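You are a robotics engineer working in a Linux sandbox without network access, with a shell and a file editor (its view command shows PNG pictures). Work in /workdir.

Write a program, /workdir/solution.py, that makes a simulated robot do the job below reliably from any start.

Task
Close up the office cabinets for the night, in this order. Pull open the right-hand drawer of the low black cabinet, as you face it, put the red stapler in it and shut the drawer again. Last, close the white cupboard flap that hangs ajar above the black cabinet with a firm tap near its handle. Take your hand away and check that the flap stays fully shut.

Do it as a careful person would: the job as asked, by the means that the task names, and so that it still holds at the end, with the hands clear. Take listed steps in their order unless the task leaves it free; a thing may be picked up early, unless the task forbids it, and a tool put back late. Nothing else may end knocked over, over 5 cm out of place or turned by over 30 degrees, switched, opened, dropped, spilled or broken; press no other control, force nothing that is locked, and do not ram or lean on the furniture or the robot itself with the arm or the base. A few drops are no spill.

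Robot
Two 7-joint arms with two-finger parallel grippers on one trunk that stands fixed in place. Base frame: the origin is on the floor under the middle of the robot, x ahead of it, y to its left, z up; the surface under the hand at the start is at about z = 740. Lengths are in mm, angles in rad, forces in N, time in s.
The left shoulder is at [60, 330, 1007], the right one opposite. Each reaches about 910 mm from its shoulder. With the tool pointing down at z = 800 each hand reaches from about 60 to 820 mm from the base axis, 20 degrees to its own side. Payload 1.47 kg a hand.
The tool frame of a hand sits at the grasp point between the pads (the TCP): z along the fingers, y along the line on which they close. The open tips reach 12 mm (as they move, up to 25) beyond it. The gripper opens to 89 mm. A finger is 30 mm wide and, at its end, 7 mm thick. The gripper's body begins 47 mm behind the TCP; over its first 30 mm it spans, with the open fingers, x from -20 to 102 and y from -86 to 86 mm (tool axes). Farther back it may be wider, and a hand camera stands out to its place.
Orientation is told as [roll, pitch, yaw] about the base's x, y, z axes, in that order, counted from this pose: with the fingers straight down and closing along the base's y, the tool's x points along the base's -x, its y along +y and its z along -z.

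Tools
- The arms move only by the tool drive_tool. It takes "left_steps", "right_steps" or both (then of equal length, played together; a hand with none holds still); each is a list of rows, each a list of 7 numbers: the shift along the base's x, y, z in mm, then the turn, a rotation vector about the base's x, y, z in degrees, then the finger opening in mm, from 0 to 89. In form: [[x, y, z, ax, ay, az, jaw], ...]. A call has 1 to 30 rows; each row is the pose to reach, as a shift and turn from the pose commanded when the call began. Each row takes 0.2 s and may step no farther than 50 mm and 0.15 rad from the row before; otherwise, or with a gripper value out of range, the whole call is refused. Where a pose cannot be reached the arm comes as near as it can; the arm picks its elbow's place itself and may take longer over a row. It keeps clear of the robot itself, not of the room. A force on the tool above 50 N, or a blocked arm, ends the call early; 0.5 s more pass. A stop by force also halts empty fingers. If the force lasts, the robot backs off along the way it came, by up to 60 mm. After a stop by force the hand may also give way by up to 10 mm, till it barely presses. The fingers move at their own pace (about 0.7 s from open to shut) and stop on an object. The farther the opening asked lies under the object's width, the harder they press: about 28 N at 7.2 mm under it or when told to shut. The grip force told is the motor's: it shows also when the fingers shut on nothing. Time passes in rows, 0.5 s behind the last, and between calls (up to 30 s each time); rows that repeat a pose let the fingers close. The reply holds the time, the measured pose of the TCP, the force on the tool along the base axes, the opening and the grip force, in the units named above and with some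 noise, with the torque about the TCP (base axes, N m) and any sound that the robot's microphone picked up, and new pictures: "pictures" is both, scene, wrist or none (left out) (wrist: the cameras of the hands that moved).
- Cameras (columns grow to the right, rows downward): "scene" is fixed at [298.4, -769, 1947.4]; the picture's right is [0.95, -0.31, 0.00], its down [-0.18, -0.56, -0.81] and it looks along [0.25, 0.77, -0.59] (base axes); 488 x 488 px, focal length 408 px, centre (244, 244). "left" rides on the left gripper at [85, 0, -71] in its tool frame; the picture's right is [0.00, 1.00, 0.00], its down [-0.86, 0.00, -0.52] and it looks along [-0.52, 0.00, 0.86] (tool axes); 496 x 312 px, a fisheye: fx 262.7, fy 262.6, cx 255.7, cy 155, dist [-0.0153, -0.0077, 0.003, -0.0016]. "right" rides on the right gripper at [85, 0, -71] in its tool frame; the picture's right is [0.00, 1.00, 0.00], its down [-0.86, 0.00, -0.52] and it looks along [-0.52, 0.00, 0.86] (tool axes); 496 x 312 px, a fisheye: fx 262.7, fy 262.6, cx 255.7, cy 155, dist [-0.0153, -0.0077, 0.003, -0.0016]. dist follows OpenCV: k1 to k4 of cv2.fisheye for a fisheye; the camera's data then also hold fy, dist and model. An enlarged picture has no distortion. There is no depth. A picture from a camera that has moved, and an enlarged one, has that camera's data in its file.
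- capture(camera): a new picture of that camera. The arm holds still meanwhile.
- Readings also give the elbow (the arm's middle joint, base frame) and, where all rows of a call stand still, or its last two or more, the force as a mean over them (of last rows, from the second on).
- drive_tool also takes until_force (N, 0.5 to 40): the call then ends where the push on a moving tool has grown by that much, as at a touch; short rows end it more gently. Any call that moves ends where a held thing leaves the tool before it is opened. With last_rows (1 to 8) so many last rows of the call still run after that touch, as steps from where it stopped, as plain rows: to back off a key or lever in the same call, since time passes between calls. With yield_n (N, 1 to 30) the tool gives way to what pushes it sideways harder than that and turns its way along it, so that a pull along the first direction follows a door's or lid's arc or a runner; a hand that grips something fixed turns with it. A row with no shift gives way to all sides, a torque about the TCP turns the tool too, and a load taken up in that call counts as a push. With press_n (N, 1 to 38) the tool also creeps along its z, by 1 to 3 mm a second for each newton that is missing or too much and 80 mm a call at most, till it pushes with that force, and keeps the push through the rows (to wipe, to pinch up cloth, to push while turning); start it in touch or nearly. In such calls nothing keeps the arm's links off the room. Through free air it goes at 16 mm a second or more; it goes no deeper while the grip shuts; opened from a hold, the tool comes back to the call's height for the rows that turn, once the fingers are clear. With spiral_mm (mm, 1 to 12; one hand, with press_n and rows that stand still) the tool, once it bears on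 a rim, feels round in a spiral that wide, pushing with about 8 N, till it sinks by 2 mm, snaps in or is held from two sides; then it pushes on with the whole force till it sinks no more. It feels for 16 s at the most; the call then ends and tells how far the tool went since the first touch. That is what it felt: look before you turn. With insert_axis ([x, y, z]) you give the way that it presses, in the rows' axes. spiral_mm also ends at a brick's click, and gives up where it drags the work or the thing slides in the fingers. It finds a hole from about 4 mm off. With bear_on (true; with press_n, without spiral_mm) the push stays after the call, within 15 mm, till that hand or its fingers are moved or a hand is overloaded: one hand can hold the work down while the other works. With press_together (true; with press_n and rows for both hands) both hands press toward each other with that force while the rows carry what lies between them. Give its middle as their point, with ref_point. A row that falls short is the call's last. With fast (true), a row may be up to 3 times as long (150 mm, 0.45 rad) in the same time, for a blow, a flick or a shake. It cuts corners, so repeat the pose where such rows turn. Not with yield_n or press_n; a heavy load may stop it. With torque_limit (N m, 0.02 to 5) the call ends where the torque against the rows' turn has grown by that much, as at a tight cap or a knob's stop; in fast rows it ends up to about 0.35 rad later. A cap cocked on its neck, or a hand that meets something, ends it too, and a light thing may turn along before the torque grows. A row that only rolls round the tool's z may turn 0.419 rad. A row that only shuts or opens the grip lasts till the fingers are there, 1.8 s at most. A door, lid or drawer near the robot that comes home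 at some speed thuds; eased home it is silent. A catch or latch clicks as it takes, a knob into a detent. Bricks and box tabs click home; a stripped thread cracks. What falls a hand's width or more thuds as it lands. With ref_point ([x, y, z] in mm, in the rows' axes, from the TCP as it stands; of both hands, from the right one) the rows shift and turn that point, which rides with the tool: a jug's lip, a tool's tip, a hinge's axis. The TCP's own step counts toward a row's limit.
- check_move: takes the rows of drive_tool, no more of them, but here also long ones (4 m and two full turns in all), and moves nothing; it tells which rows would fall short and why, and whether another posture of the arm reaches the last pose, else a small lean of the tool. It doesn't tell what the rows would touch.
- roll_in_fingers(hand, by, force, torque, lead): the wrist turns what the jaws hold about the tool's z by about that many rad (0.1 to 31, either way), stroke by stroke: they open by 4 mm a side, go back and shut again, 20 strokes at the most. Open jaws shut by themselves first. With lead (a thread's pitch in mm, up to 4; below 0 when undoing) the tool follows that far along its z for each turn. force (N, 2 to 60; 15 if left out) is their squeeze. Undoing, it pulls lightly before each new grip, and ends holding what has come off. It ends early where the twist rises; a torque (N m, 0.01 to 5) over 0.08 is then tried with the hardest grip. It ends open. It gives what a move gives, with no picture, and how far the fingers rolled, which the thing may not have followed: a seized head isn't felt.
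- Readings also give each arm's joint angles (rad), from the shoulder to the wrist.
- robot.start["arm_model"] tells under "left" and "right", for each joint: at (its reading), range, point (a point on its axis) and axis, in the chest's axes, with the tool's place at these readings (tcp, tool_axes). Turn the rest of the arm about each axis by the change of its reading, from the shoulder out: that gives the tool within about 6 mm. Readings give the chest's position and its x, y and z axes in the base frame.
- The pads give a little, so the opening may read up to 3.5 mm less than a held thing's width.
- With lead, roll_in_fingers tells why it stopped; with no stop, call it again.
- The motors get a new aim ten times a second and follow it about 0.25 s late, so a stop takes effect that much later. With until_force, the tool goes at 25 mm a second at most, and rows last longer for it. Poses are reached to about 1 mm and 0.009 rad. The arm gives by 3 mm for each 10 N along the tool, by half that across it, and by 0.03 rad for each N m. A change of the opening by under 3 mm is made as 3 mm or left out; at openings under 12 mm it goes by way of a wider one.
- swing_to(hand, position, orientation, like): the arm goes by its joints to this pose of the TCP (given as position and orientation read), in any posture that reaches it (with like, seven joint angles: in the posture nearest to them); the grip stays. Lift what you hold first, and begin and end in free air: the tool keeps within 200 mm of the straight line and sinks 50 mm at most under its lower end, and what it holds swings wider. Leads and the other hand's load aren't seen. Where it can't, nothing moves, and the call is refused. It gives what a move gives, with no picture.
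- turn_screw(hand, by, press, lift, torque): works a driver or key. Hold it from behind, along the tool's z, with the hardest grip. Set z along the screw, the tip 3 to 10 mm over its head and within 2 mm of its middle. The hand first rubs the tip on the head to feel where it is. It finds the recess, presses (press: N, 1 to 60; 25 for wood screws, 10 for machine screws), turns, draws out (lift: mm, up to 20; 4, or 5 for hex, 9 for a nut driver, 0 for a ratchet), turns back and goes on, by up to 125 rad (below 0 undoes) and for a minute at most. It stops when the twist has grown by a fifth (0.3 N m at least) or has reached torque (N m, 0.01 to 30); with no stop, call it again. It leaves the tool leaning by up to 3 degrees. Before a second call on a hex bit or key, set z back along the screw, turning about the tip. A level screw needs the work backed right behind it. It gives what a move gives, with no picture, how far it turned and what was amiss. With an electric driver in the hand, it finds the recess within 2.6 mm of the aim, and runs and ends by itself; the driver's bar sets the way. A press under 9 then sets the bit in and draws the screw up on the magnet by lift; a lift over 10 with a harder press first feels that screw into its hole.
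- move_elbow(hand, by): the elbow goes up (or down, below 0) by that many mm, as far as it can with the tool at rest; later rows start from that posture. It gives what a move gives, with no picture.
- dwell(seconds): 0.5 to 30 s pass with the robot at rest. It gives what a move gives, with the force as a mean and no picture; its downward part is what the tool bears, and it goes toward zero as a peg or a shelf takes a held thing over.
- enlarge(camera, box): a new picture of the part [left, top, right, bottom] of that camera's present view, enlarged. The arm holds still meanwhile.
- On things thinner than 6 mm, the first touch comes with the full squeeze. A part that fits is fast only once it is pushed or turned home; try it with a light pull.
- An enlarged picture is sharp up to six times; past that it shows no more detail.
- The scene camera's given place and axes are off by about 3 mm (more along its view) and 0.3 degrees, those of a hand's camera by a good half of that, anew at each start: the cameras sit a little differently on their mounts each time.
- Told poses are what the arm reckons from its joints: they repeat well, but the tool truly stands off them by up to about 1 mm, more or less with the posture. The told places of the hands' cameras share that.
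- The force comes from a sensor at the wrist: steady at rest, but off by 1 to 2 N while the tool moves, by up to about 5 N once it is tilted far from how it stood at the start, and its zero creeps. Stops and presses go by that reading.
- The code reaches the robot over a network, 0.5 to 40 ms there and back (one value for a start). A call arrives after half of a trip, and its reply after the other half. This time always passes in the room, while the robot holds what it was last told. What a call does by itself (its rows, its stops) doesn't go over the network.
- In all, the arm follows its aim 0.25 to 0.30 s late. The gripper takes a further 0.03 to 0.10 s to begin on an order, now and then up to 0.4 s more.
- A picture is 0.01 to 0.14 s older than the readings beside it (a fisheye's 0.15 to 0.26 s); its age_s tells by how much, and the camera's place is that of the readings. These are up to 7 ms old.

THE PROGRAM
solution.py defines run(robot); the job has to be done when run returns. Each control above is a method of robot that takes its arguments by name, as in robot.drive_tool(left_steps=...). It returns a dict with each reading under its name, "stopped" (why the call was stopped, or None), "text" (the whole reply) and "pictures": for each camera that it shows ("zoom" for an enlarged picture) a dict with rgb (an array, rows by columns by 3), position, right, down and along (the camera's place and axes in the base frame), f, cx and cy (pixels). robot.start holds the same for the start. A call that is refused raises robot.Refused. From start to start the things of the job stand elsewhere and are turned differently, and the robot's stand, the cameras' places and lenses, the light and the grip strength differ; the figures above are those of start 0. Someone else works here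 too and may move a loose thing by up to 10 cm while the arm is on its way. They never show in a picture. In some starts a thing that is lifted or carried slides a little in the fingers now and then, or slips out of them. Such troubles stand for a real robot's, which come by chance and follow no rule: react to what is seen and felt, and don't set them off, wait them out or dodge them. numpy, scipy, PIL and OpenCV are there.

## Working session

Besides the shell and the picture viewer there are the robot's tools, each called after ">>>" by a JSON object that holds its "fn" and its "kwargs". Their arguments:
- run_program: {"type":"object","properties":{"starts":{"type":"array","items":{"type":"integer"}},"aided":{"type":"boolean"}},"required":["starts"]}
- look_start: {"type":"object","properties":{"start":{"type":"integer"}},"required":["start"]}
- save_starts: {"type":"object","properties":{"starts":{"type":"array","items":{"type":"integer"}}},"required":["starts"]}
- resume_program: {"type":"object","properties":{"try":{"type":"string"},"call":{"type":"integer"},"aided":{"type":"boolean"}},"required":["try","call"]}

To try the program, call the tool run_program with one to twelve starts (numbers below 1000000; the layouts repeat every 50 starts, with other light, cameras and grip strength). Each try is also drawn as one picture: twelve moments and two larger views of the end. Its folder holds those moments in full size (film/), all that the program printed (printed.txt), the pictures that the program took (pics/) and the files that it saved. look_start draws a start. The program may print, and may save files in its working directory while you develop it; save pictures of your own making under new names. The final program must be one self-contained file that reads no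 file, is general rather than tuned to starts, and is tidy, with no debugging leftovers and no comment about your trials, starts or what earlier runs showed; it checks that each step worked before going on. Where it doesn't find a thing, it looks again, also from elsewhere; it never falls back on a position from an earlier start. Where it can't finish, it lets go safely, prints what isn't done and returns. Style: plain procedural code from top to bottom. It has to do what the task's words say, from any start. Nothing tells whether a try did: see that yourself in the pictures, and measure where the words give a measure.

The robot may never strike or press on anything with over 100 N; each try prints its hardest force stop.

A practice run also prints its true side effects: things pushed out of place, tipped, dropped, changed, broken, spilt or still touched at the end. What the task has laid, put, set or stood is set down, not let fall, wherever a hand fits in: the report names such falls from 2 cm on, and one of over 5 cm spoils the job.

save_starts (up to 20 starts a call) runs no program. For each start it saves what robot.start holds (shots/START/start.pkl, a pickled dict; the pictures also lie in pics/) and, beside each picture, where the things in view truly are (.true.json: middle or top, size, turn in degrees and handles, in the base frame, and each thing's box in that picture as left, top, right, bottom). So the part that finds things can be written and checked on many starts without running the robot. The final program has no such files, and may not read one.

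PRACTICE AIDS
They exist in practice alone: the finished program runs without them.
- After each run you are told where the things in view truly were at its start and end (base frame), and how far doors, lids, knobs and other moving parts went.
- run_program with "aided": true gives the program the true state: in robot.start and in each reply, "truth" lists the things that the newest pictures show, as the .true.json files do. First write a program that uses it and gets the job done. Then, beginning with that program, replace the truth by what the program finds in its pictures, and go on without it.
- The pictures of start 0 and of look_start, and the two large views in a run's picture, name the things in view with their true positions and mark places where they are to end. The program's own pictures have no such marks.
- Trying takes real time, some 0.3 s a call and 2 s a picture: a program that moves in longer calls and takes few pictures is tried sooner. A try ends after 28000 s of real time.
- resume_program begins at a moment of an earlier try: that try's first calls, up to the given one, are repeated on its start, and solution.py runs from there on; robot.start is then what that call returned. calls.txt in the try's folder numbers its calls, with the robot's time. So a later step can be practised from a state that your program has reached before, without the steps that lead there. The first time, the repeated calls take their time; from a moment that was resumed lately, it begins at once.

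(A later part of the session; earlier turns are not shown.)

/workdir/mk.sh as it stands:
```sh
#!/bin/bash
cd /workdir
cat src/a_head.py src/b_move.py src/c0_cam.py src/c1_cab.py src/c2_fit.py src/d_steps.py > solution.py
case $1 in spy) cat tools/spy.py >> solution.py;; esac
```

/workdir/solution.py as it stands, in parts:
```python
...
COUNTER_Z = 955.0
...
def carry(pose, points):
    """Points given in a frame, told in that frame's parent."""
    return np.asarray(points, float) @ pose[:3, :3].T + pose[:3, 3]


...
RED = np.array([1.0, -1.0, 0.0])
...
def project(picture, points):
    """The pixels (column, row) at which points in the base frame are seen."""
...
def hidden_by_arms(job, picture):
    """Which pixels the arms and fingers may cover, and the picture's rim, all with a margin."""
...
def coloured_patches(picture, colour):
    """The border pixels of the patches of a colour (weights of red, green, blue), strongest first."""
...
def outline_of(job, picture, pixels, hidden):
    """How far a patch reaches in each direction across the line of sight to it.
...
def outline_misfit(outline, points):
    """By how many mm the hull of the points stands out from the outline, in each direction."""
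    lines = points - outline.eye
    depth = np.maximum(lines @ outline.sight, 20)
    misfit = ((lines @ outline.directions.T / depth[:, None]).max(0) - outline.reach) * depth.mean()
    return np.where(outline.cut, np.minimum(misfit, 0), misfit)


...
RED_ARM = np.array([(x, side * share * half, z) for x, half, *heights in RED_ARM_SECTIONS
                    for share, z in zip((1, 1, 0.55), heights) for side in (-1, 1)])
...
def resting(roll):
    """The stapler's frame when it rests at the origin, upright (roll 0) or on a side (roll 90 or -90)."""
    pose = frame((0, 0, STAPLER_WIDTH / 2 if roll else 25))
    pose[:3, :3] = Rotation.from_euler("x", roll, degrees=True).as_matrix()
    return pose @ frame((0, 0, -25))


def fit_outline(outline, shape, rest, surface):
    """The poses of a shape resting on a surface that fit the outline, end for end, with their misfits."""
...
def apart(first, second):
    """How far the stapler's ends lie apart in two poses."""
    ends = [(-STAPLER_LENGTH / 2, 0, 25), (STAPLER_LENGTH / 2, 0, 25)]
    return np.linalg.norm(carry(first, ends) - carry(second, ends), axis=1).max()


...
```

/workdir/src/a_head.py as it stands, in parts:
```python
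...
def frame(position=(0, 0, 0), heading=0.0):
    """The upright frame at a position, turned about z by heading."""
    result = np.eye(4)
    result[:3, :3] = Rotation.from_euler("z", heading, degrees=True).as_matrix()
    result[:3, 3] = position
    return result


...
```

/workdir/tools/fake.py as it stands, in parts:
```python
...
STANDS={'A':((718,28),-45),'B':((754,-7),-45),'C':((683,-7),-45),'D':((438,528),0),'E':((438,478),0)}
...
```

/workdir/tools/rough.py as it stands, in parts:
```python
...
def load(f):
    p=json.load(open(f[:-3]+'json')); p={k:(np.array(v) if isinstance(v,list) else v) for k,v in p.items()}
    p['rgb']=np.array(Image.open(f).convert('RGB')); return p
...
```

View /workdir/runs/076_start538/film.png

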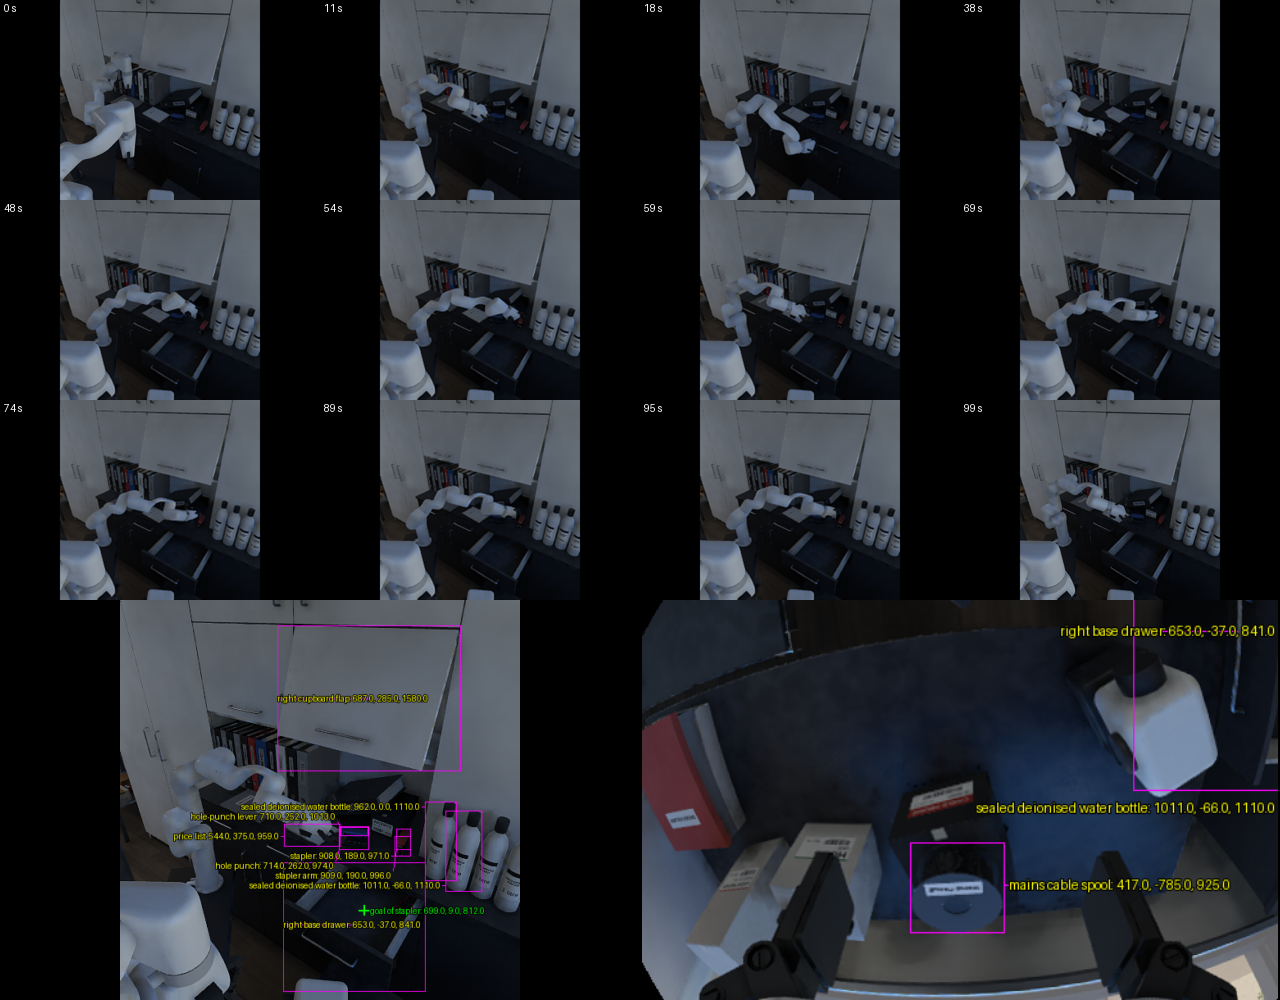

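View /workdir/tmp/s538.png

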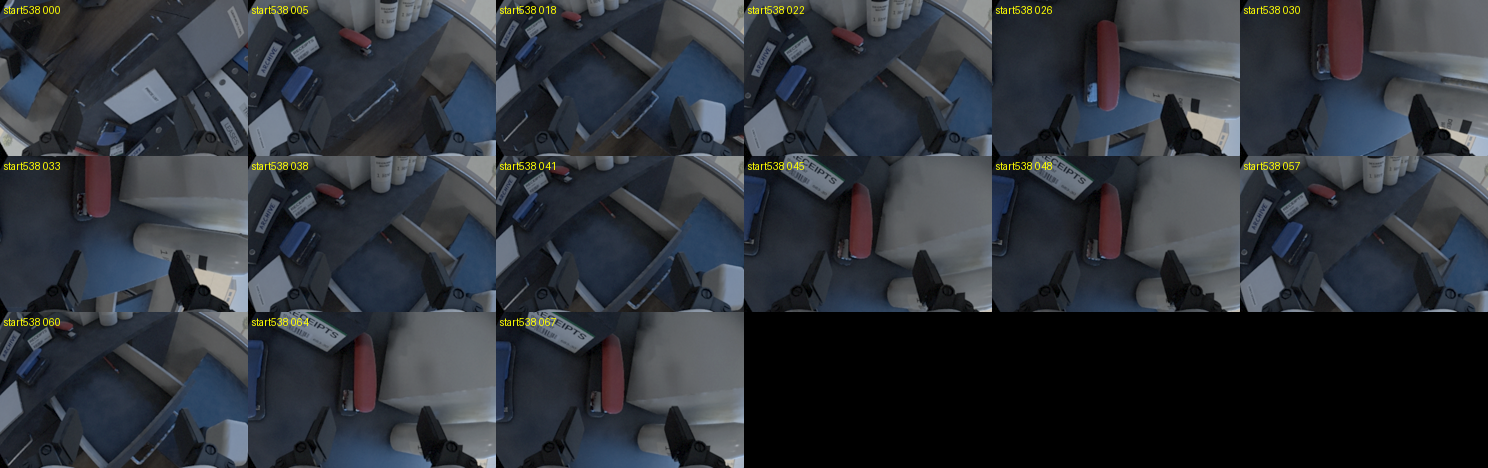

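View /workdir/tmp/s541.png

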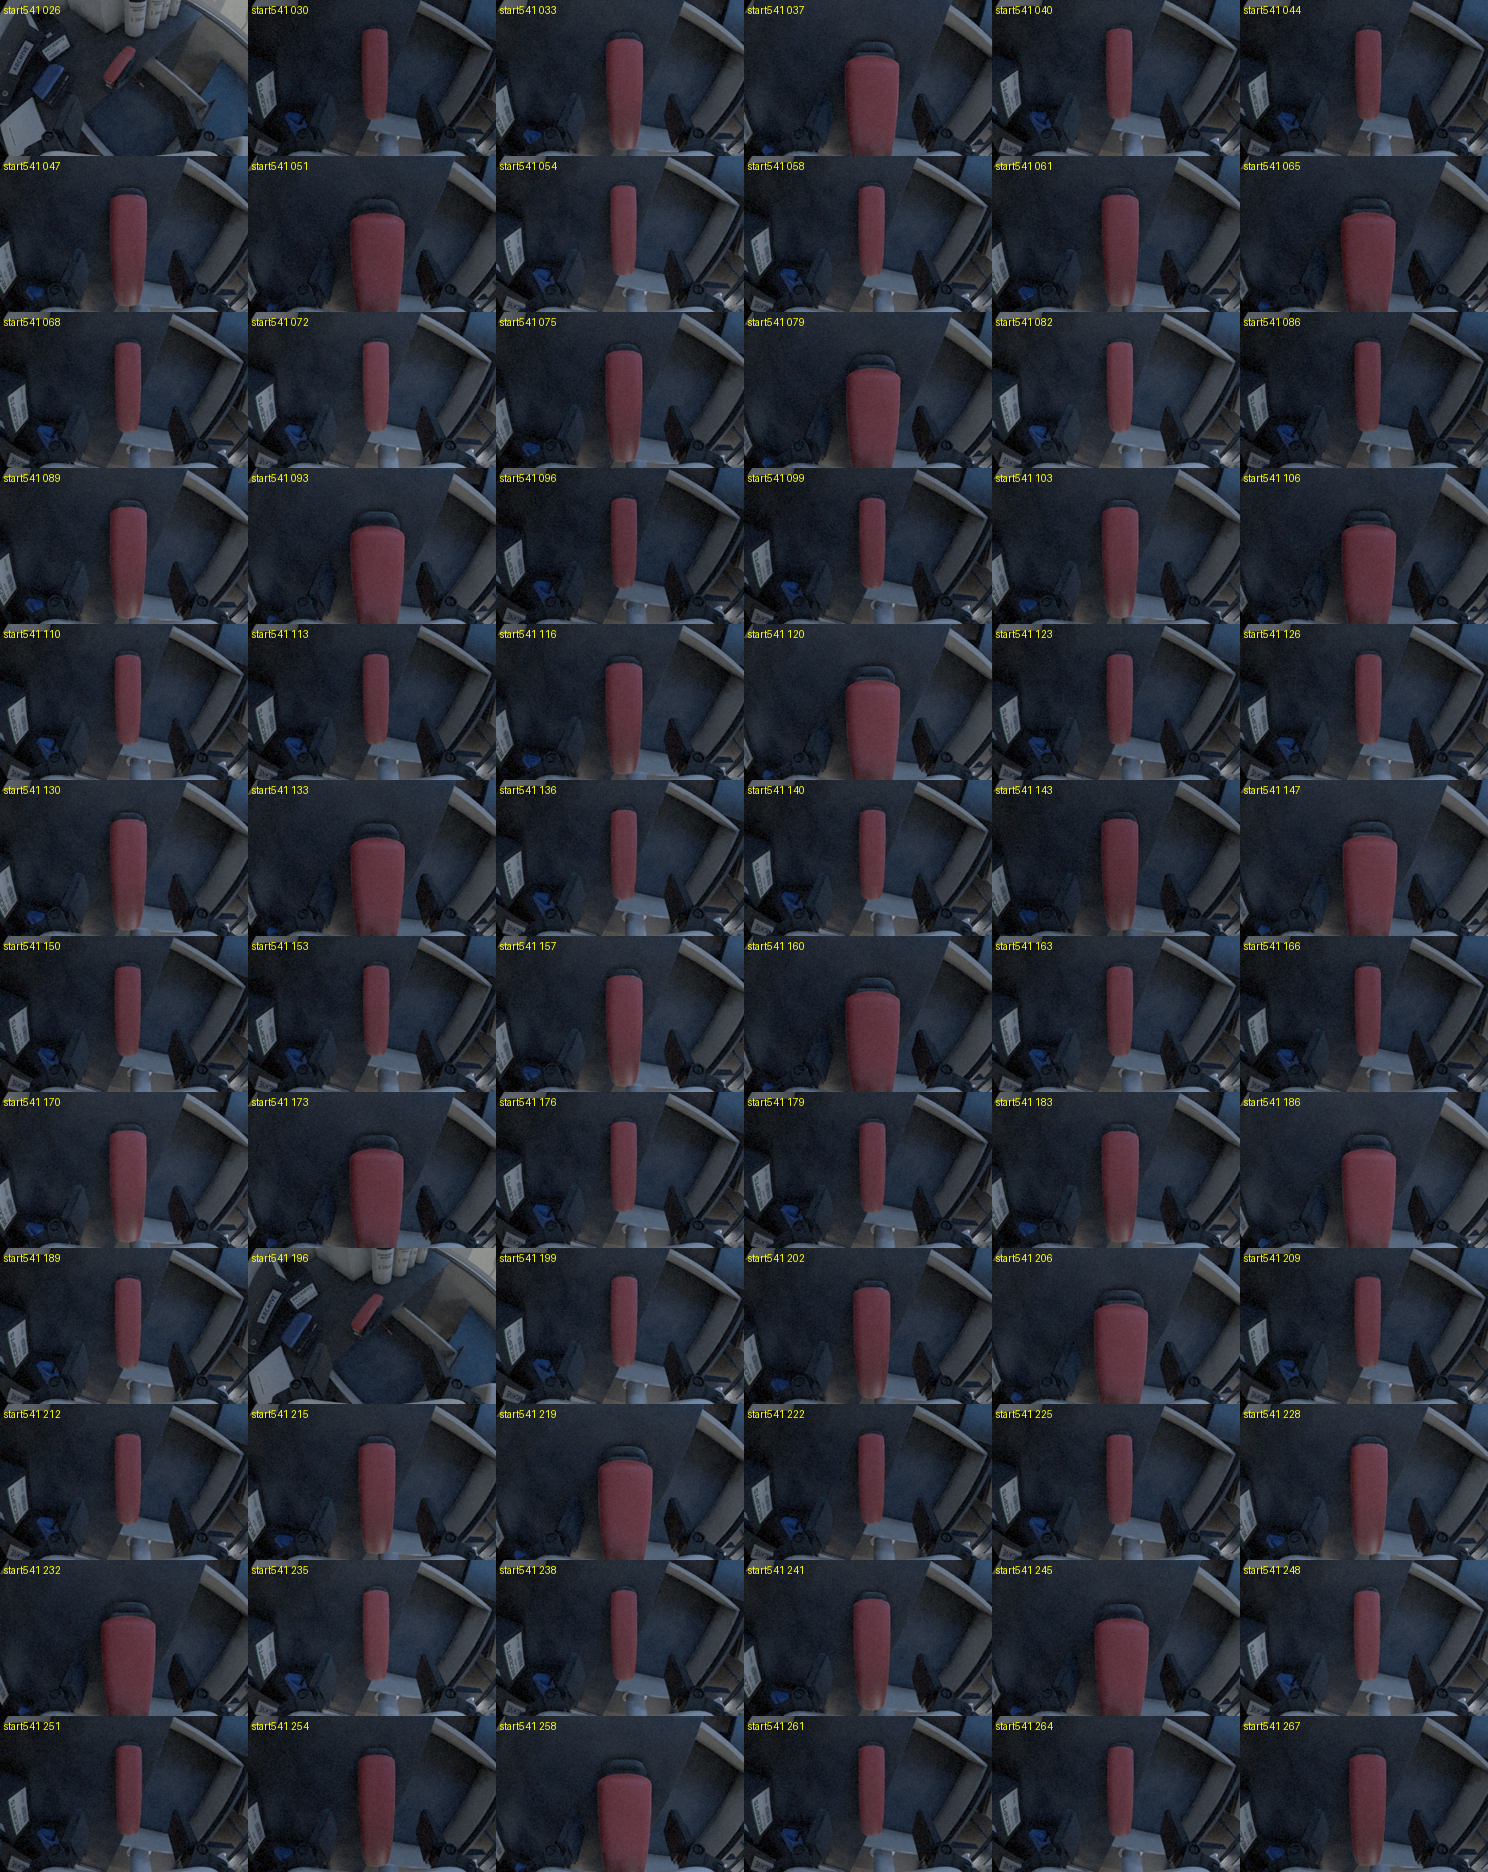

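```bash
cd /workdir && cat tools/eval_stay.py; echo ------; cat tools/off.py; echo ------; cat tools/fake_fail.py; echo -----; cat tools/spy.py; echo -----; cat tools/resume.py; cat runs/076_start541/pics/037_left.json; nproc
```

```text
import sys,pickle,glob
from multiprocessing import Pool
SRC=''.join(open('/workdir/src/%s.py'%f).read() for f in('a_head','b_move','c0_cam','c1_cab','c2_fit'))
VAR={'now':[], 
 'dil15':[("np.ones((7, 7))","np.ones((15, 15))")],
 'dil21':[("np.ones((7, 7))","np.ones((21, 21))")],
 'cutwide':[('cut=ndimage.grey_closing(cut, 7, mode="wrap")','cut=ndimage.grey_dilation(ndimage.grey_closing(cut, 7, mode="wrap"),5,mode="wrap")')],
 'band4':[("reach.max(0) - 1 / picture","reach.max(0) - 4 / picture")],
 'band8':[("reach.max(0) - 1 / picture","reach.max(0) - 8 / picture")]}
import numpy as np
arms=pickle.load(open('/workdir/tmp/arms.pkl','rb'))
G={}
for k,v in VAR.items():
    s=SRC
    for a,b in v: assert a in s,a; s=s.replace(a,b)
    G[k]={}; exec(s,G[k])
def one(path):
    out=[]
    try: D=pickle.load(open(path,'rb'))
    except Exception: return out
    for i,d in enumerate(D):
        if d.get('tag') not in('stapler_stayed','stapler_seen') or 'now' not in d or 'out' not in d or (d['stapler'] is None and d['tag']=='stapler_stayed'): continue
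        T={t['name']:t for t in d['truth']}.get('stapler')
        row={}
        for k,g in G.items():
            job=g['SimpleNamespace'](now=d['now'],arms=arms,cabinet=d['cabinet'],drawer_out=d['out'],stapler=d['stapler'],punch=None)
            ok=g[d['tag']](job,d['pic'],**({'tolerance':30.} if d['now']['left_grip_width']<70 else {}))
            e=np.nan; e0=np.nan
            if T and T['tilt']<3:
                P=np.linalg.inv(d['cabinet'])@g['frame'](T['centre'][:2]+[T['foot_top_z'][0]],T['yaw'])
                if ok: e=g['apart'](P,job.stapler)
                if d['stapler'] is not None: e0=g['apart'](P,d['stapler'])
            row[k]=(ok,e,e0)
        out.append((path.split('/')[-2],i,d['tag'],row))
    return out
if __name__=='__main__':
    with Pool() as P: R=sum(P.map(one,sorted(glob.glob('/workdir/runs/0[2-9]*/data.pkl')),1),[])
    for tag in('stapler_stayed','stapler_seen'):
      Q=[r for r in R if r[2]==tag]
      for k in VAR:
        e=np.array([r[3][k][1] for r in Q]); 
        print(tag,k,'n',len(Q),'rejected',sum(not r[3][k][0] for r in Q),'false',[(r[0][:3]+r[0][9:],r[1]) for r in Q if not r[3][k][0] and r[3][k][2]<7][:8],'err med %.1f p95 %.1f max %.1f'%(np.nanmedian(e),np.nanpercentile(e,95),np.nanmax(e)))
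------
import sys,pickle,json,time; import numpy as np
exec(open('/workdir/src/a_head.py').read())
np.set_printoptions(precision=2,suppress=True,linewidth=170)
STANDS={'A':((718,28),-45),'B':((754,-7),-45),'C':((683,-7),-45),'D':((438,528),0),'E':((438,478),0)}
st=pickle.load(open('/workdir/shots/0/start.pkl','rb'))
def mkjob(s):
    (x,y),a=STANDS[s]
    return SimpleNamespace(arms={h:upright_arm(st,h) for h in('left','right')},cabinet=frame((x,y,0),a),drawer_out=0,flap_angle=20,punch=frame((-168,162,955),20),stapler=None)
def toolat(job,q):
    a=job.arms['left']; return np.linalg.inv(job.cabinet)@joint_moves(a.axes,a.points,q)[-1]@a.tool
def elbow(job,q):
    a=job.arms['left']; return carry(np.linalg.inv(job.cabinet),moved_axes(joint_moves(a.axes,a.points,q),a.axes,a.points)[1][3])
def trace(job,q,poses,jaw,without=()):
    a=job.arms['left']; b=obstacles(job,without); g=1e9
    for k,s in enumerate(steps_through(job.cabinet@toolat(job,q),[job.cabinet@p for p in poses],25)):
        q2=next_posture(a,q,s)
        if q2 is None: print('   FAIL at',k,q); return None
        q=q2; m,r=body_balls(a,q,jaw); g=min(g,gap(b,m[:19],r[:19]))
    print('   q',q,'elbow',elbow(job,q).round(),'armgap %.0f'%g,'handgap end %.0f'%gap(b,m[19:],r[19:])); return q
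q_start=np.array(st['left_joint angles'])
------
import sys; sys.argv=['x']
src=open('/workdir/tools/fake.py').read().split("if __name__")[0]; exec(src)
_lift=lift_stapler
def lift_stapler(job,in_hand):
    r=_lift(job,in_hand)
    x=np.linalg.inv(in_hand)[0,3]; h=np.linalg.inv(in_hand)[2,3]
    return r and not (8<x<22 and h<45)
if __name__=='__main__':
    with Pool() as P: R=P.map(only_stapler,known(),1)
    for r in R: print(r[0],r[2],r[3],r[4])
-----

# ---- dev only
np.set_printoptions(precision=2,suppress=True,linewidth=200)
import pickle
def heading_of(pose): return np.degrees(np.arctan2(pose[1, 0], pose[0, 0]))
_log=open('trace.txt','w'); DATA=[]; _J=[]
def log(*a): print(*a,file=_log); _log.flush()
def _extra(r): return [l for l in r['text'].split('\n') if not l.startswith(('left','right','chest','t:','pictures','stopped'))] or ''
_play=play
def play(job,side,steps,jaw,**o):
    s=_play(job,side,steps,jaw,**o)
    if job.cabinet is not None and side=="left":
        r=job.now; e=np.linalg.norm(told_pose(job)[:3,3]-steps[-1][:3,3])
        log('   play',side[0],'t%.0f n%d'%(r['t'],len(steps)),hand(job)[:3,3].round(),'miss %.0f'%e,'F',(np.array(r[side+'_force'])@job.cabinet[:3,:3]).round(1),'T',np.array(r[side+'_torque']),'w',r[side+'_grip_width'],'q',joints_now(job).round(1),o or '',(s or '')[:100],_extra(r))
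    return s
def look(job):
    job.now = job.robot.dwell(seconds=0.5)
    r=job.robot.capture(camera="left"); pic=r["pictures"]["left"]
    DATA.append(dict(tag='look',pic=pic,truth=r.get('truth',[]),cabinet=job.cabinet,out=job.drawer_out,side="left",stapler=job.stapler,now={k:v for k,v in job.now.items() if k not in('pictures','arm_model')}))
    return pic
def _P(p): return None if p is None else '%s h%.0f r%.0f'%(p[:3,3].round(),heading_of(p),np.degrees(np.arctan2(p[2,1],p[2,2])))
def _true(job):
    T={t['name']:t for t in DATA[-1]['truth']} if DATA else {}
    o=[]
    if 'stapler' in T: t=T['stapler']; o.append('stapler '+_P(np.linalg.inv(job.cabinet)@frame(t['centre'][:2]+[t['foot_top_z'][0]],t['yaw']))+' tilt %d'%t['tilt'])
    if 'right base drawer' in T: t=T['right base drawer']; o.append('handle %s out %.1f'%(carry(np.linalg.inv(job.cabinet),t['handles'][0]).round(),t['now']))
    if 'right cupboard flap' in T: o.append('flap %.1f'%T['right cupboard flap']['now'])
    return 'TRUE '+'; '.join(o) if o else ''
def _wrap(name,what):
    f=globals()[name]
    def g(job,*a,**k):
        try: r=f(job,*a,**k)
        except Trouble as e: log(name,'TROUBLE',e); raise
        if DATA and name!='plan_carry' and DATA[-1]['tag']=='look': DATA[-1]['tag']=name
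        if what: log(name,'#%d'%(len(DATA)-1),r if isinstance(r,(bool,float,np.bool_)) else '',what(job),_true(job))
        return r
    globals()[name]=g
_wrap('find_cabinet',lambda j:_P(j.cabinet)); _wrap('measure_drawer',lambda j:'%.1f'%j.drawer_out); _wrap('measure_flap',lambda j:j.flap_angle)
_wrap('find_stapler',lambda j:(_P(j.stapler),'punch',_P(j.punch))); _wrap('stapler_stayed',lambda j:_P(j.stapler)); _wrap('joint_width',lambda j:''); _wrap('stapler_seen',lambda j:_P(j.stapler)); _wrap('lift_stapler',lambda j:(red_extent(DATA[-2]['pic']),red_extent(DATA[-1]['pic']),j.now['left_grip_width'],j.now['left_gripper_force'],'lean%.0f pitch%.0f h%.0f'%(np.degrees(np.arcsin(abs(hand(j)[2,1]))),np.degrees(np.arcsin(-hand(j)[2,2])),hand(j)[2,3]-967)))
STEPS[0]=(STEPS[0][0],find_cabinet)
_run=run
def run(robot):
    try: _run(robot)
    finally: pickle.dump(DATA,open('data.pkl','wb'))
-----

def resumed(robot,run,index,jaw):
    d=pickle.load(open('/workdir/runs/%s/data.pkl'%run,'rb'))[index]
    return SimpleNamespace(robot=robot,now=robot.start,arms=pickle.load(open('/workdir/tmp/arms.pkl','rb')),jaw=jaw,posture=None,failed_holds=[],cabinet=d['cabinet'],drawer_out=d['out'],flap_angle=20.,stapler=d['stapler'],punch=frame((-168,162,955),20))
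def inhand(job,tag=''):
    r=job.robot.capture(camera='left'); T={t['name']:t for t in r['truth']}; DATA.append(dict(tag=tag,pic=r['pictures']['left'],truth=r['truth'],cabinet=job.cabinet,now={k:v for k,v in job.now.items() if k not in('pictures','arm_model')}))
    t=T.get('stapler'); print(tag,'t%.1f'%job.now['t'],'w',job.now['left_grip_width'],'gf',job.now['left_gripper_force'],t and (carry(np.linalg.inv(told_pose(job)),t['centre']).round(1),t['tilt']),(job.now['stopped'] or '')[:60])
def run(robot):
    try: experiment(robot)
    finally: pickle.dump(DATA,open('data.pkl','wb'))
{"position": [556.9, 560.3, 1060.9], "right": [0.3302, -0.9439, -0.0077], "down": [-0.8467, -0.2998, 0.4395], "along": [-0.4171, -0.1386, -0.8982], "f": 262.7, "cx": 255.7, "cy": 155.0, "fy": 262.6, "dist": [-0.0153, -0.0077, 0.003, -0.0016], "model": "fisheye", "age_s": 0.177}2
```

```bash
cd /workdir && ./mk.sh spy && echo built
```

```text
built
```

>>> {"fn": "run_program", "kwargs": {"starts": [538,541], "aided": true}}

```text
start 538: the program ran to its end; ended at 150 s after 86 calls; force stops 1, the hardest at 50 N; side effects: none; picture: runs/077_start538/film.png
truly, at the start (base frame, mm): right base drawer middle [864.0, 174.0, 841.0], slid to 0.0 (shut 0.0, open 374.0); stapler middle [892.0, 104.0, 971.0], turned 50.0 degrees; right cupboard flap middle [687.0, 285.0, 1580.0], turned to 20.0 degrees (shut 0.0, open 85.0); price list middle [544.0, 375.0, 959.0], turned 39.0 degrees; colour meter middle [442.0, -397.0, 855.0], turned -105.0 degrees; service log middle [283.0, 636.0, 961.0], turned 45.0 degrees; hole punch lever middle [710.0, 252.0, 1013.0], turned to -0.0 degrees (shut 0.0, open 16.0)
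truly, at the end (base frame, mm): right base drawer middle [864.0, 174.0, 841.0], slid to -0.0 (shut 0.0, open 374.0); right cupboard flap middle [737.0, 336.0, 1571.0], turned to 0.0 degrees (shut 0.0, open 85.0); mains cable spool middle [417.0, -785.0, 925.0], turned -135.0 degrees
truly, parts that move: right base drawer slides from 0 (shut) to 374 (open) mm: 0 at the start, 0 to 296.6 on the way, -0 at the end; right cupboard flap turns from 0 (shut) to 85 (open) degrees: 20 at the start, -0 to 20 on the way, 0 at the end; hole punch lever turns from 0 (shut) to 16 (open) degrees: -0 at the start, -0 to -0 on the way, -0 at the end; stapler arm turns from 0 (shut) to 9 (open) degrees: -0 at the start, -0 to 0.2 on the way, -0 at the end; middle base drawer slides from 0 (shut) to 374 (open) mm: 0 at the start, 0 to 0 on the way, 0 at the end; right base door turns from 0 (shut) to 100 (open) degrees: 0 at the start, 0 to 0 on the way, 0 at the end
Done: the stapler is in the shut drawer, and the flap stays shut.

start 541: the program ran to its end; ended at 338 s after 316 calls; force stops 0; side effects: none; picture: runs/077_start541/film.png
truly, at the start (base frame, mm): right base drawer middle [438.0, 684.0, 841.0], slid to 0.0 (shut 0.0, open 374.0); stapler middle [467.0, 529.0, 971.0], turned 19.0 degrees; right cupboard flap middle [234.0, 638.0, 1580.0], turned to 20.0 degrees (shut 0.0, open 85.0); stapler arm middle [468.0, 529.0, 996.0], turned to -0.0 degrees (shut 0.0, open 9.0); hole punch lever middle [274.0, 630.0, 1013.0], turned to -0.0 degrees (shut 0.0, open 16.0); hole punch middle [270.0, 640.0, 974.0], turned 20.0 degrees; sealed deionised water bottle middle [630.0, 630.0, 1110.0], turned -30.0 degrees
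truly, at the end (base frame, mm): right base drawer middle [438.0, 386.0, 841.0], slid to 297.8 (shut 0.0, open 374.0); stapler middle [467.0, 529.0, 971.0], turned 19.0 degrees; inside of the right base drawer top [438.0, 450.0, 812.0], turned 0.0 degrees; right cupboard flap middle [234.0, 638.0, 1580.0], turned to 20.0 degrees (shut 0.0, open 85.0); stapler arm middle [468.0, 529.0, 996.0], turned to -0.0 degrees (shut 0.0, open 9.0); hole punch lever middle [274.0, 630.0, 1013.0], turned to -0.0 degrees (shut 0.0, open 16.0); hole punch middle [270.0, 640.0, 974.0], turned 20.0 degrees; sealed deionised water bottle middle [630.0, 630.0, 1110.0], turned -30.0 degrees; price list middle [70.0, 600.0, 959.0], turned 84.0 degrees; sealed deionised water bottle middle [712.0, 618.0, 1110.0], turned -20.0 degrees
truly, parts that move: right base drawer slides from 0 (shut) to 374 (open) mm: 0 at the start, 0 to 297.8 on the way, 297.8 at the end; right cupboard flap turns from 0 (shut) to 85 (open) degrees: 20 at the start, 20 to 20 on the way, 20 at the end; stapler arm turns from 0 (shut) to 9 (open) degrees: -0 at the start, -0 to -0 on the way, -0 at the end; hole punch lever turns from 0 (shut) to 16 (open) degrees: -0 at the start, -0 to -0 on the way, -0 at the end; middle base drawer slides from 0 (shut) to 374 (open) mm: 0 at the start, 0 to 0 on the way, 0 at the end; right base door turns from 0 (shut) to 100 (open) degrees: 0 at the start, 0 to 0 on the way, 0 at the end
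Stopped: no grip within reach brought the stapler into the drawer. Not done: put the stapler in the drawer, shut the drawer, tap the flap shut.
```

```bash
cd /workdir && cp tmp/solution_clean_v6.py solution.py; grep -v '   play' runs/077_start541/trace.txt | head -24 | cut -c1-200; echo; grep -v '   play' runs/077_start538/trace.txt | cut -c1-200
cat > tmp/dbg541.py <<'E'
import sys,pickle,numpy as np
for f in('a_head','b_move','c0_cam','c1_cab','c2_fit'): exec(open('/workdir/src/%s.py'%f).read())
np.set_printoptions(precision=1,suppress=True,linewidth=200)
arms=pickle.load(open('/workdir/tmp/arms.pkl','rb'))
D=pickle.load(open('/workdir/runs/077_start541/data.pkl','rb'))
d=D[int(sys.argv[1])]
job=SimpleNamespace(now=d['now'],arms=arms,cabinet=d['cabinet'],drawer_out=d['out'],stapler=d['stapler'],punch=None)
pic=d['pic']; hidden=hidden_by_arms(job,pic); im=pic['rgb'].copy(); im=(255*(im/255.)**.6).astype('uint8'); im[hidden]//=2
for px in coloured_patches(pic,RED):
    o=outline_of(job,pic,px,hidden); im[px[:,1],px[:,0]]=(0,255,0)
    print('cut',o.cut.astype(int),o.cut.mean()); print('misfit at prior',outline_misfit(o,carry(job.stapler,RED_ARM)))
    for m,p in fit_outline(o,RED_ARM,resting(0),COUNTER_Z): print(m,p[:3,3],np.degrees(np.arctan2(p[1,0],p[0,0])),apart(p,job.stapler))
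for u in project(pic,carry(job.cabinet@job.stapler,RED_ARM)): cv2.circle(im,(int(u[0]),int(u[1])),1,(255,255,0),-1)
cv2.imwrite('/workdir/tmp/dbg.png',cv2.resize(im[...,::-1],None,fx=2,fy=2))
E
python3 tmp/dbg541.py 6
```

```text
find_cabinet #0  [438. 479.   0.] h0 r0 TRUE stapler [ 29.  50. 955.] h19 r0 tilt 0; handle [ -0.  -1. 858.] out 0.0; flap 20.0
measure_drawer #1  297.0 TRUE stapler [ 29.  50. 955.] h19 r0 tilt 0; handle [  -1. -299.  858.] out 297.8; flap 20.0
stapler_seen #2 True [ 29.  50. 955.] h19 r0 TRUE stapler [ 29.  50. 955.] h19 r0 tilt 0; handle [  -1. -299.  858.] out 297.8; flap 20.0
find_stapler #2  ('[ 29.  50. 955.] h19 r0', 'punch', '[-166.  162.  955.] h20 r0') TRUE stapler [ 29.  50. 955.] h19 r0 tilt 0; handle [  -1. -299.  858.] out 297.8; flap 20.0
stapler_stayed #3 True [ 31.  52. 955.] h19 r0 TRUE stapler [ 29.  50. 955.] h19 r0 tilt 0; handle [  -1. -299.  858.] out 297.8; flap 20.0
stapler_stayed #4 True [ 31.  51. 955.] h19 r0 TRUE stapler [ 29.  50. 955.] h19 r0 tilt 0; handle [  -1. -299.  858.] out 297.8; flap 20.0
stapler_stayed #5 False [ 31.  51. 955.] h19 r0 TRUE stapler [ 29.  50. 955.] h19 r0 tilt 0; handle [  -1. -299.  858.] out 297.8; flap 20.0
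stapler_seen #6 True [ 31.  52. 955.] h19 r0 TRUE stapler [ 29.  50. 955.] h19 r0 tilt 0; handle [  -1. -299.  858.] out 297.8; flap 20.0
stapler_stayed #7 True [ 31.  52. 955.] h19 r0 TRUE stapler [ 29.  50. 955.] h19 r0 tilt 0; handle [  -1. -299.  858.] out 297.8; flap 20.0
stapler_stayed #8 True [ 31.  51. 955.] h19 r0 TRUE stapler [ 29.  50. 955.] h19 r0 tilt 0; handle [  -1. -299.  858.] out 297.8; flap 20.0
stapler_stayed #9 False [ 31.  51. 955.] h19 r0 TRUE stapler [ 29.  50. 955.] h19 r0 tilt 0; handle [  -1. -299.  858.] out 297.8; flap 20.0
stapler_seen #10 True [ 31.  52. 955.] h19 r0 TRUE stapler [ 29.  50. 955.] h19 r0 tilt 0; handle [  -1. -299.  858.] out 297.8; flap 20.0
stapler_stayed #11 True [ 31.  52. 955.] h19 r0 TRUE stapler [ 29.  50. 955.] h19 r0 tilt 0; handle [  -1. -299.  858.] out 297.8; flap 20.0
stapler_stayed #12 True [ 31.  52. 955.] h19 r0 TRUE stapler [ 29.  50. 955.] h19 r0 tilt 0; handle [  -1. -299.  858.] out 297.8; flap 20.0
stapler_stayed #13 False [ 31.  52. 955.] h19 r0 TRUE stapler [ 29.  50. 955.] h19 r0 tilt 0; handle [  -1. -299.  858.] out 297.8; flap 20.0
stapler_seen #14 True [ 31.  52. 955.] h19 r0 TRUE stapler [ 29.  50. 955.] h19 r0 tilt 0; handle [  -1. -299.  858.] out 297.8; flap 20.0
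stapler_stayed #15 True [ 31.  52. 955.] h19 r0 TRUE stapler [ 29.  50. 955.] h19 r0 tilt 0; handle [  -1. -299.  858.] out 297.8; flap 20.0
stapler_stayed #16 True [ 31.  52. 955.] h19 r0 TRUE stapler [ 29.  50. 955.] h19 r0 tilt 0; handle [  -1. -299.  858.] out 297.8; flap 20.0
stapler_stayed #17 False [ 31.  52. 955.] h19 r0 TRUE stapler [ 29.  50. 955.] h19 r0 tilt 0; handle [  -1. -299.  858.] out 297.8; flap 20.0
stapler_seen #18 True [ 31.  52. 955.] h19 r0 TRUE stapler [ 29.  50. 955.] h19 r0 tilt 0; handle [  -1. -299.  858.] out 297.8; flap 20.0
stapler_stayed #19 True [ 31.  52. 955.] h19 r0 TRUE stapler [ 29.  50. 955.] h19 r0 tilt 0; handle [  -1. -299.  858.] out 297.8; flap 20.0
stapler_stayed #20 True [ 31.  52. 955.] h19 r0 TRUE stapler [ 29.  50. 955.] h19 r0 tilt 0; handle [  -1. -299.  858.] out 297.8; flap 20.0
stapler_stayed #21 False [ 31.  52. 955.] h19 r0 TRUE stapler [ 29.  50. 955.] h19 r0 tilt 0; handle [  -1. -299.  858.] out 297.8; flap 20.0
stapler_seen #22 True [ 31.  52. 955.] h19 r0 TRUE stapler [ 29.  50. 955.] h19 r0 tilt 0; handle [  -1. -299.  858.] out 297.8; flap 20.0

find_cabinet #0  [718.  27.   0.] h-45 r0 TRUE stapler [ 69. 177. 955.] h95 r0 tilt 0; handle [ -1.   1. 858.] out 0.0; flap 20.0
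measure_drawer #1  296.3 TRUE stapler [ 69. 177. 955.] h95 r0 tilt 0; handle [  -2. -295.  858.] out 296.6; flap 20.0
stapler_seen #2 True [ 69. 176. 955.] h95 r0 TRUE stapler [ 69. 177. 955.] h95 r0 tilt 0; handle [  -2. -295.  858.] out 296.6; flap 20.0
find_stapler #2  ('[ 69. 176. 955.] h95 r0', 'punch', '[-168.  164.  955.] h20 r0') TRUE stapler [ 69. 177. 955.] h95 r0 tilt 0; handle [  -2. -295.  858.] out 296.6; flap 20.0
stapler_stayed #3 True [ 67. 179. 955.] h94 r0 TRUE stapler [ 69. 177. 955.] h95 r0 tilt 0; handle [  -2. -295.  858.] out 296.6; flap 20.0
stapler_stayed #4 True [ 67. 179. 955.] h94 r0 TRUE stapler [ 69. 177. 955.] h95 r0 tilt 0; handle [  -2. -295.  858.] out 296.6; flap 20.0
stapler_stayed #5 True [ 66. 179. 955.] h94 r0 TRUE stapler [ 69. 177. 955.] h95 r0 tilt 0; handle [  -2. -295.  858.] out 296.6; flap 20.0
stapler_stayed #6 True [ 68. 180. 955.] h93 r0 TRUE stapler [ 71. 178. 955.] h95 r0 tilt 2; handle [  -2. -295.  858.] out 296.6; flap 20.0
lift_stapler #7 True (array([220,  61, 293, 311]), array([220,  61, 292, 311]), 38.0, 27.3, 'lean43 pitch43 h53') TRUE stapler [ 70. 177. 966.] h95 r0 tilt 2; handle [  -2. -295.  858.] out 296.6; fla
stapler_seen #8 True [ 22.  71. 955.] h55 r0 TRUE stapler [ 22.  71. 955.] h56 r0 tilt 0; handle [  -2. -295.  858.] out 296.6; flap 20.0
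find_stapler #8  ('[ 22.  71. 955.] h55 r0', 'punch', '[-168.  165.  955.] h19 r0') TRUE stapler [ 22.  71. 955.] h56 r0 tilt 0; handle [  -2. -295.  858.] out 296.6; flap 20.0
stapler_stayed #9 True [ 23.  72. 955.] h56 r0 TRUE stapler [ 22.  71. 955.] h56 r0 tilt 0; handle [  -2. -295.  858.] out 296.6; flap 20.0
stapler_stayed #10 True [ 23.  73. 955.] h56 r0 TRUE stapler [ 22.  71. 955.] h56 r0 tilt 0; handle [  -2. -295.  858.] out 296.6; flap 20.0
stapler_stayed #11 True [ 23.  73. 955.] h56 r0 TRUE stapler [ 22.  71. 955.] h56 r0 tilt 0; handle [  -2. -295.  858.] out 296.6; flap 20.0
stapler_stayed #12 True [ 24.  73. 955.] h57 r0 TRUE stapler [ 22.  71. 955.] h56 r0 tilt 0; handle [  -2. -295.  858.] out 296.6; flap 20.0
lift_stapler #13 True (array([212, 106, 301, 311]), array([212, 106, 301, 311]), 35.0, 27.6, 'lean0 pitch54 h39') TRUE stapler [ 22.  72. 967.] h56 r0 tilt 0; handle [  -2. -295.  858.] out 296.6; fla
stapler_seen #14 True [   0. -107.  812.] h55 r0 TRUE stapler [  -1. -107.  812.] h55 r0 tilt 0; handle [  -2. -295.  858.] out 296.5; flap 20.0
find_stapler #14  ('[   0. -107.  812.] h55 r0', 'punch', '[-168.  165.  955.] h19 r0') TRUE stapler [  -1. -107.  812.] h55 r0 tilt 0; handle [  -2. -295.  858.] out 296.5; flap 20.0
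measure_drawer #15  0.0 TRUE stapler [  1. 189. 812.] h55 r0 tilt 0; handle [ -1.   1. 858.] out -0.0; flap 20.0
measure_flap #16  19.25 TRUE stapler [  1. 189. 812.] h55 r0 tilt 0; handle [ -1.   1. 858.] out -0.0; flap 20.0
joint_width #17 2.6720003167551236  TRUE stapler [  1. 189. 812.] h55 r0 tilt 0; handle [ -1.   1. 858.] out -0.0; flap 0.0
measure_flap #17  0.0 TRUE stapler [  1. 189. 812.] h55 r0 tilt 0; handle [ -1.   1. 858.] out -0.0; flap 0.0
cut [0 0 0 0 0 0 0 0 0 0 0 0 0 0 0 0 0 0 0 0 0 0 0 0 0 0 0 0 0 0 0 0 0 0 0 0] 0.0
misfit at prior [ 2.6  2.3  1.8  0.9  0.7  1.   0.6  0.1 -0.5 -0.1 -0.4  0.1  0.2  0.4  0.5  0.2  1.1  1.6  1.2  2.   1.7  1.   1.1  1.   0.6  0.3 -0.   0.7  0.5  1.4  1.9  2.   1.7  1.8  2.5  2.8]
3.427056075113646 [ 33.   52.6 955. ] -161.18666302964826 152.51916423539032
1.2924734525311845 [ 30.6  51.8 955. ] 18.91153394702679 0.8477350797460919
```

View /workdir/tmp/dbg.png

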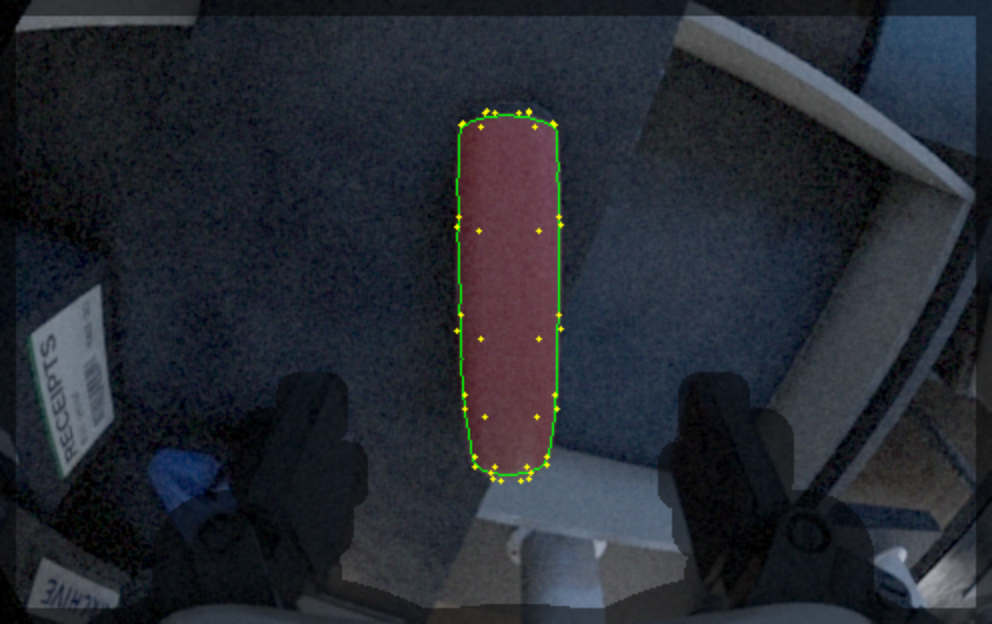

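```bash
cd /workdir && python3 tmp/dbg541.py 5
```

```text
cut [1 1 1 0 0 0 0 0 0 0 0 0 0 0 0 0 0 0 0 0 0 0 0 0 0 0 0 0 1 1 1 1 1 1 1 1] 0.3055555555555556
misfit at prior [ 0.   0.   0.  24.7 20.8 16.6 11.8  6.7  3.4  0.7  0.4  0.1  0.4  0.8  0.7  0.2  0.6  1.2  0.5  1.3  1.   0.3  0.6  0.6  0.   0.   0.3  0.4  0.   0.   0.   0.   0.   0.   0.   0. ]
2.742411490000154 [ 41.3  47.8 955. ] -153.34347044070466 158.1303564759437
4.3367169286384195 [ 35.7  40.5 955. ] 31.430708481522135 27.90609156396451
```

View /workdir/tmp/dbg.png

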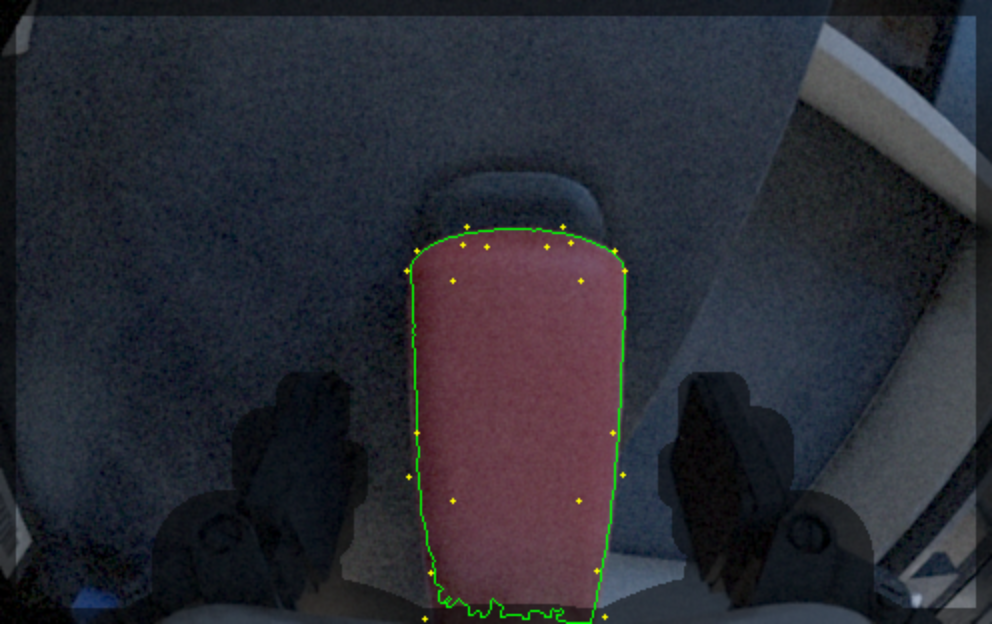

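```bash
cd /workdir && cp -r src tmp/src_v6 && cat > tmp/dbg538.py <<'E'
import sys,pickle,json,numpy as np
from PIL import Image
for f in('a_head','b_move','c0_cam','c1_cab','c2_fit'): exec(open('/workdir/src/%s.py'%f).read())
np.set_printoptions(precision=1,suppress=True,linewidth=200)
arms=pickle.load(open('/workdir/tmp/arms.pkl','rb'))
D=pickle.load(open('/workdir/runs/077_start538/data.pkl','rb'))
d=D[2]; job=SimpleNamespace(now=d['now'],arms=arms,cabinet=d['cabinet'],drawer_out=d['out'],stapler=d['stapler'],punch=None)
hidden=hidden_by_arms(job,d['pic'])
true=np.linalg.inv(job.cabinet)@frame((908,189,955),55); print('true',true[:3,3])
ims=[]
for n in('038','041','045','048','057','060'):
    pic=json.load(open('/workdir/runs/076_start538/pics/%s_left.json'%n)); pic={k:np.array(v) if isinstance(v,list) else v for k,v in pic.items()}
    pic['rgb']=np.array(Image.open('/workdir/runs/076_start538/pics/%s_left.png'%n).convert('RGB'))
    im=(255*(pic['rgb']/255.)**.6).astype('uint8'); im[hidden]//=2
    print(n)
    for px in coloured_patches(pic,RED):
        o=outline_of(job,pic,px,hidden); im[px[:,1],px[:,0]]=(0,255,0)
        print('  patch',px.mean(0),'cut %.2f'%o.cut.mean())
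        for roll in(0,90,-90):
          for m,p in fit_outline(o,RED_ARM,resting(roll),COUNTER_Z): print('     ',roll,'%.1f'%m,p[:3,3],'%.0f'%np.degrees(np.arctan2(p[1,0],p[0,0])))
    for u in project(pic,carry(job.cabinet@true,RED_ARM)): cv2.circle(im,(int(u[0]),int(u[1])),0,(255,255,0),-1)
    ims.append(im)
cv2.imwrite('/workdir/tmp/dbg.png',cv2.resize(np.vstack([np.hstack(ims[:2]),np.hstack(ims[2:4])])[...,::-1],None,fx=1.5,fy=1.5))
E
python3 tmp/dbg538.py | head -70
cat > tmp/one.py <<'E'
import sys; A=sys.argv[1:]; sys.argv=['x']
exec(open('/workdir/tools/fake.py').read().split("if __name__")[0])
L=[(a,STANDS[a[0]],tuple(map(float,a[1:].split(',')))) for a in A]
if __name__=='__main__':
    with Pool() as P:
        for r in P.map(only_stapler,L,1): print(r)
E
python3 tmp/one.py A20,248,100 A20,248,-80 A65,229,-75 A65,229,105
```

```text
true [ 20.1 248.9 955. ]
038
  patch [165.5  69.6] cut 0.00
      0 12.6 [ 24.5 250.2 955. ] -79
      0 4.8 [ 24.  241.4 955. ] 95
      90 8.1 [ 77. 282. 974.] -82
      90 8.5 [ -9.6 262.3 974. ] 98
      -90 8.3 [ -7.4 258.  974. ] -67
      -90 8.6 [ 75.2 286.4 974. ] 113
041
  patch [127.   28.7] cut 0.00
      0 11.8 [ 23.2 253.5 955. ] -80
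      0 2.8 [ 22.3 239.7 955. ] 97
      90 8.3 [ 76.9 303.9 974. ] -79
      90 8.5 [ -8.5 280.  974. ] 100
      -90 8.4 [ -6.7 276.7 974. ] -65
      -90 8.4 [ 75.3 307.3 974. ] 115
  patch [219.2 103.1] cut 0.00
      0 32.4 [ 28.5 -45.8 955. ] -110
      0 25.2 [ 26.8 -50.8 955. ] 66
      90 26.8 [ 78.6 -50.2 974. ] -116
      90 27.5 [ -3.7 -16.1 974. ] 63
      -90 27.2 [ -4.8 -20.3 974. ] -103
      -90 27.5 [ 79.5 -45.2 974. ] 78
045
  patch [233.  139.2] cut 0.00
      0 10.5 [ 25.6 248.3 955. ] -74
      0 5.2 [ 23.5 245.7 955. ] 94
      90 3.7 [ 78.2 268.3 974. ] -80
      90 4.6 [ -7.2 246.7 974. ] 101
      -90 3.9 [ -5.  241.6 974. ] -65
      -90 4.5 [ 76.3 273.9 974. ] 115
048
  patch [235.6 139.1] cut 0.00
      0 10.5 [ 26.7 248.7 955. ] -75
      0 5.0 [ 24.5 245.9 955. ] 93
      90 3.6 [ 79.7 268.2 974. ] -80
      90 4.4 [ -5.9 247.5 974. ] 100
      -90 3.8 [ -3.7 242.4 974. ] -66
      -90 4.3 [ 77.9 273.9 974. ] 115
057
  patch [165.7  70.3] cut 0.00
      0 11.9 [ 23.9 250.9 955. ] -78
      0 4.1 [ 23.5 242.2 955. ] 97
      90 7.3 [ 76.1 284.1 974. ] -80
      90 7.8 [ -9.9 262.  974. ] 100
      -90 7.6 [ -7.6 257.9 974. ] -65
      -90 7.8 [ 74.2 288.3 974. ] 114
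060
  patch [127.2  27.7] cut 0.00
      0 12.6 [ 24.5 252.9 955. ] -82
      0 3.4 [ 23.4 239.  955. ] 96
      90 9.0 [ 78.4 302.3 974. ] -81
      90 9.2 [ -7.5 280.  974. ] 99
      -90 9.1 [ -5.8 276.8 974. ] -66
      -90 9.1 [ 76.9 305.6 974. ] 113
  patch [218.5 101.5] cut 0.00
      0 32.9 [ 29.1 -45.2 955. ] -110
      0 25.7 [ 27.4 -50.2 955. ] 65
      90 27.4 [ 79.1 -49.8 974. ] -117
      90 28.1 [ -2.8 -14.8 974. ] 62
      -90 27.7 [ -4.1 -19.1 974. ] -104
      -90 28.1 [ 80.  -44.8 974. ] 78
('A20,248,100', (20, 248, 100), 'ok', 3, ['l40 p38 x-36 h57 s4', 'l3 p62 x15 h33 s0'])
('A20,248,-80', (20, 248, -80), 'ok', 3, ['l33 p38 x36 h50 s4', 'l0 p62 x15 h30 s0'])
('A65,229,-75', (65, 229, -75), 'ok', 2, ['l47 p33 x35 h51 s5', 'l0 p72 x15 h30 s0'])
('A65,229,105', (65, 229, 105), 'ok', 3, ['l50 p38 x-48 h59 s5', 'l0 p62 x15 h32 s0'])
```

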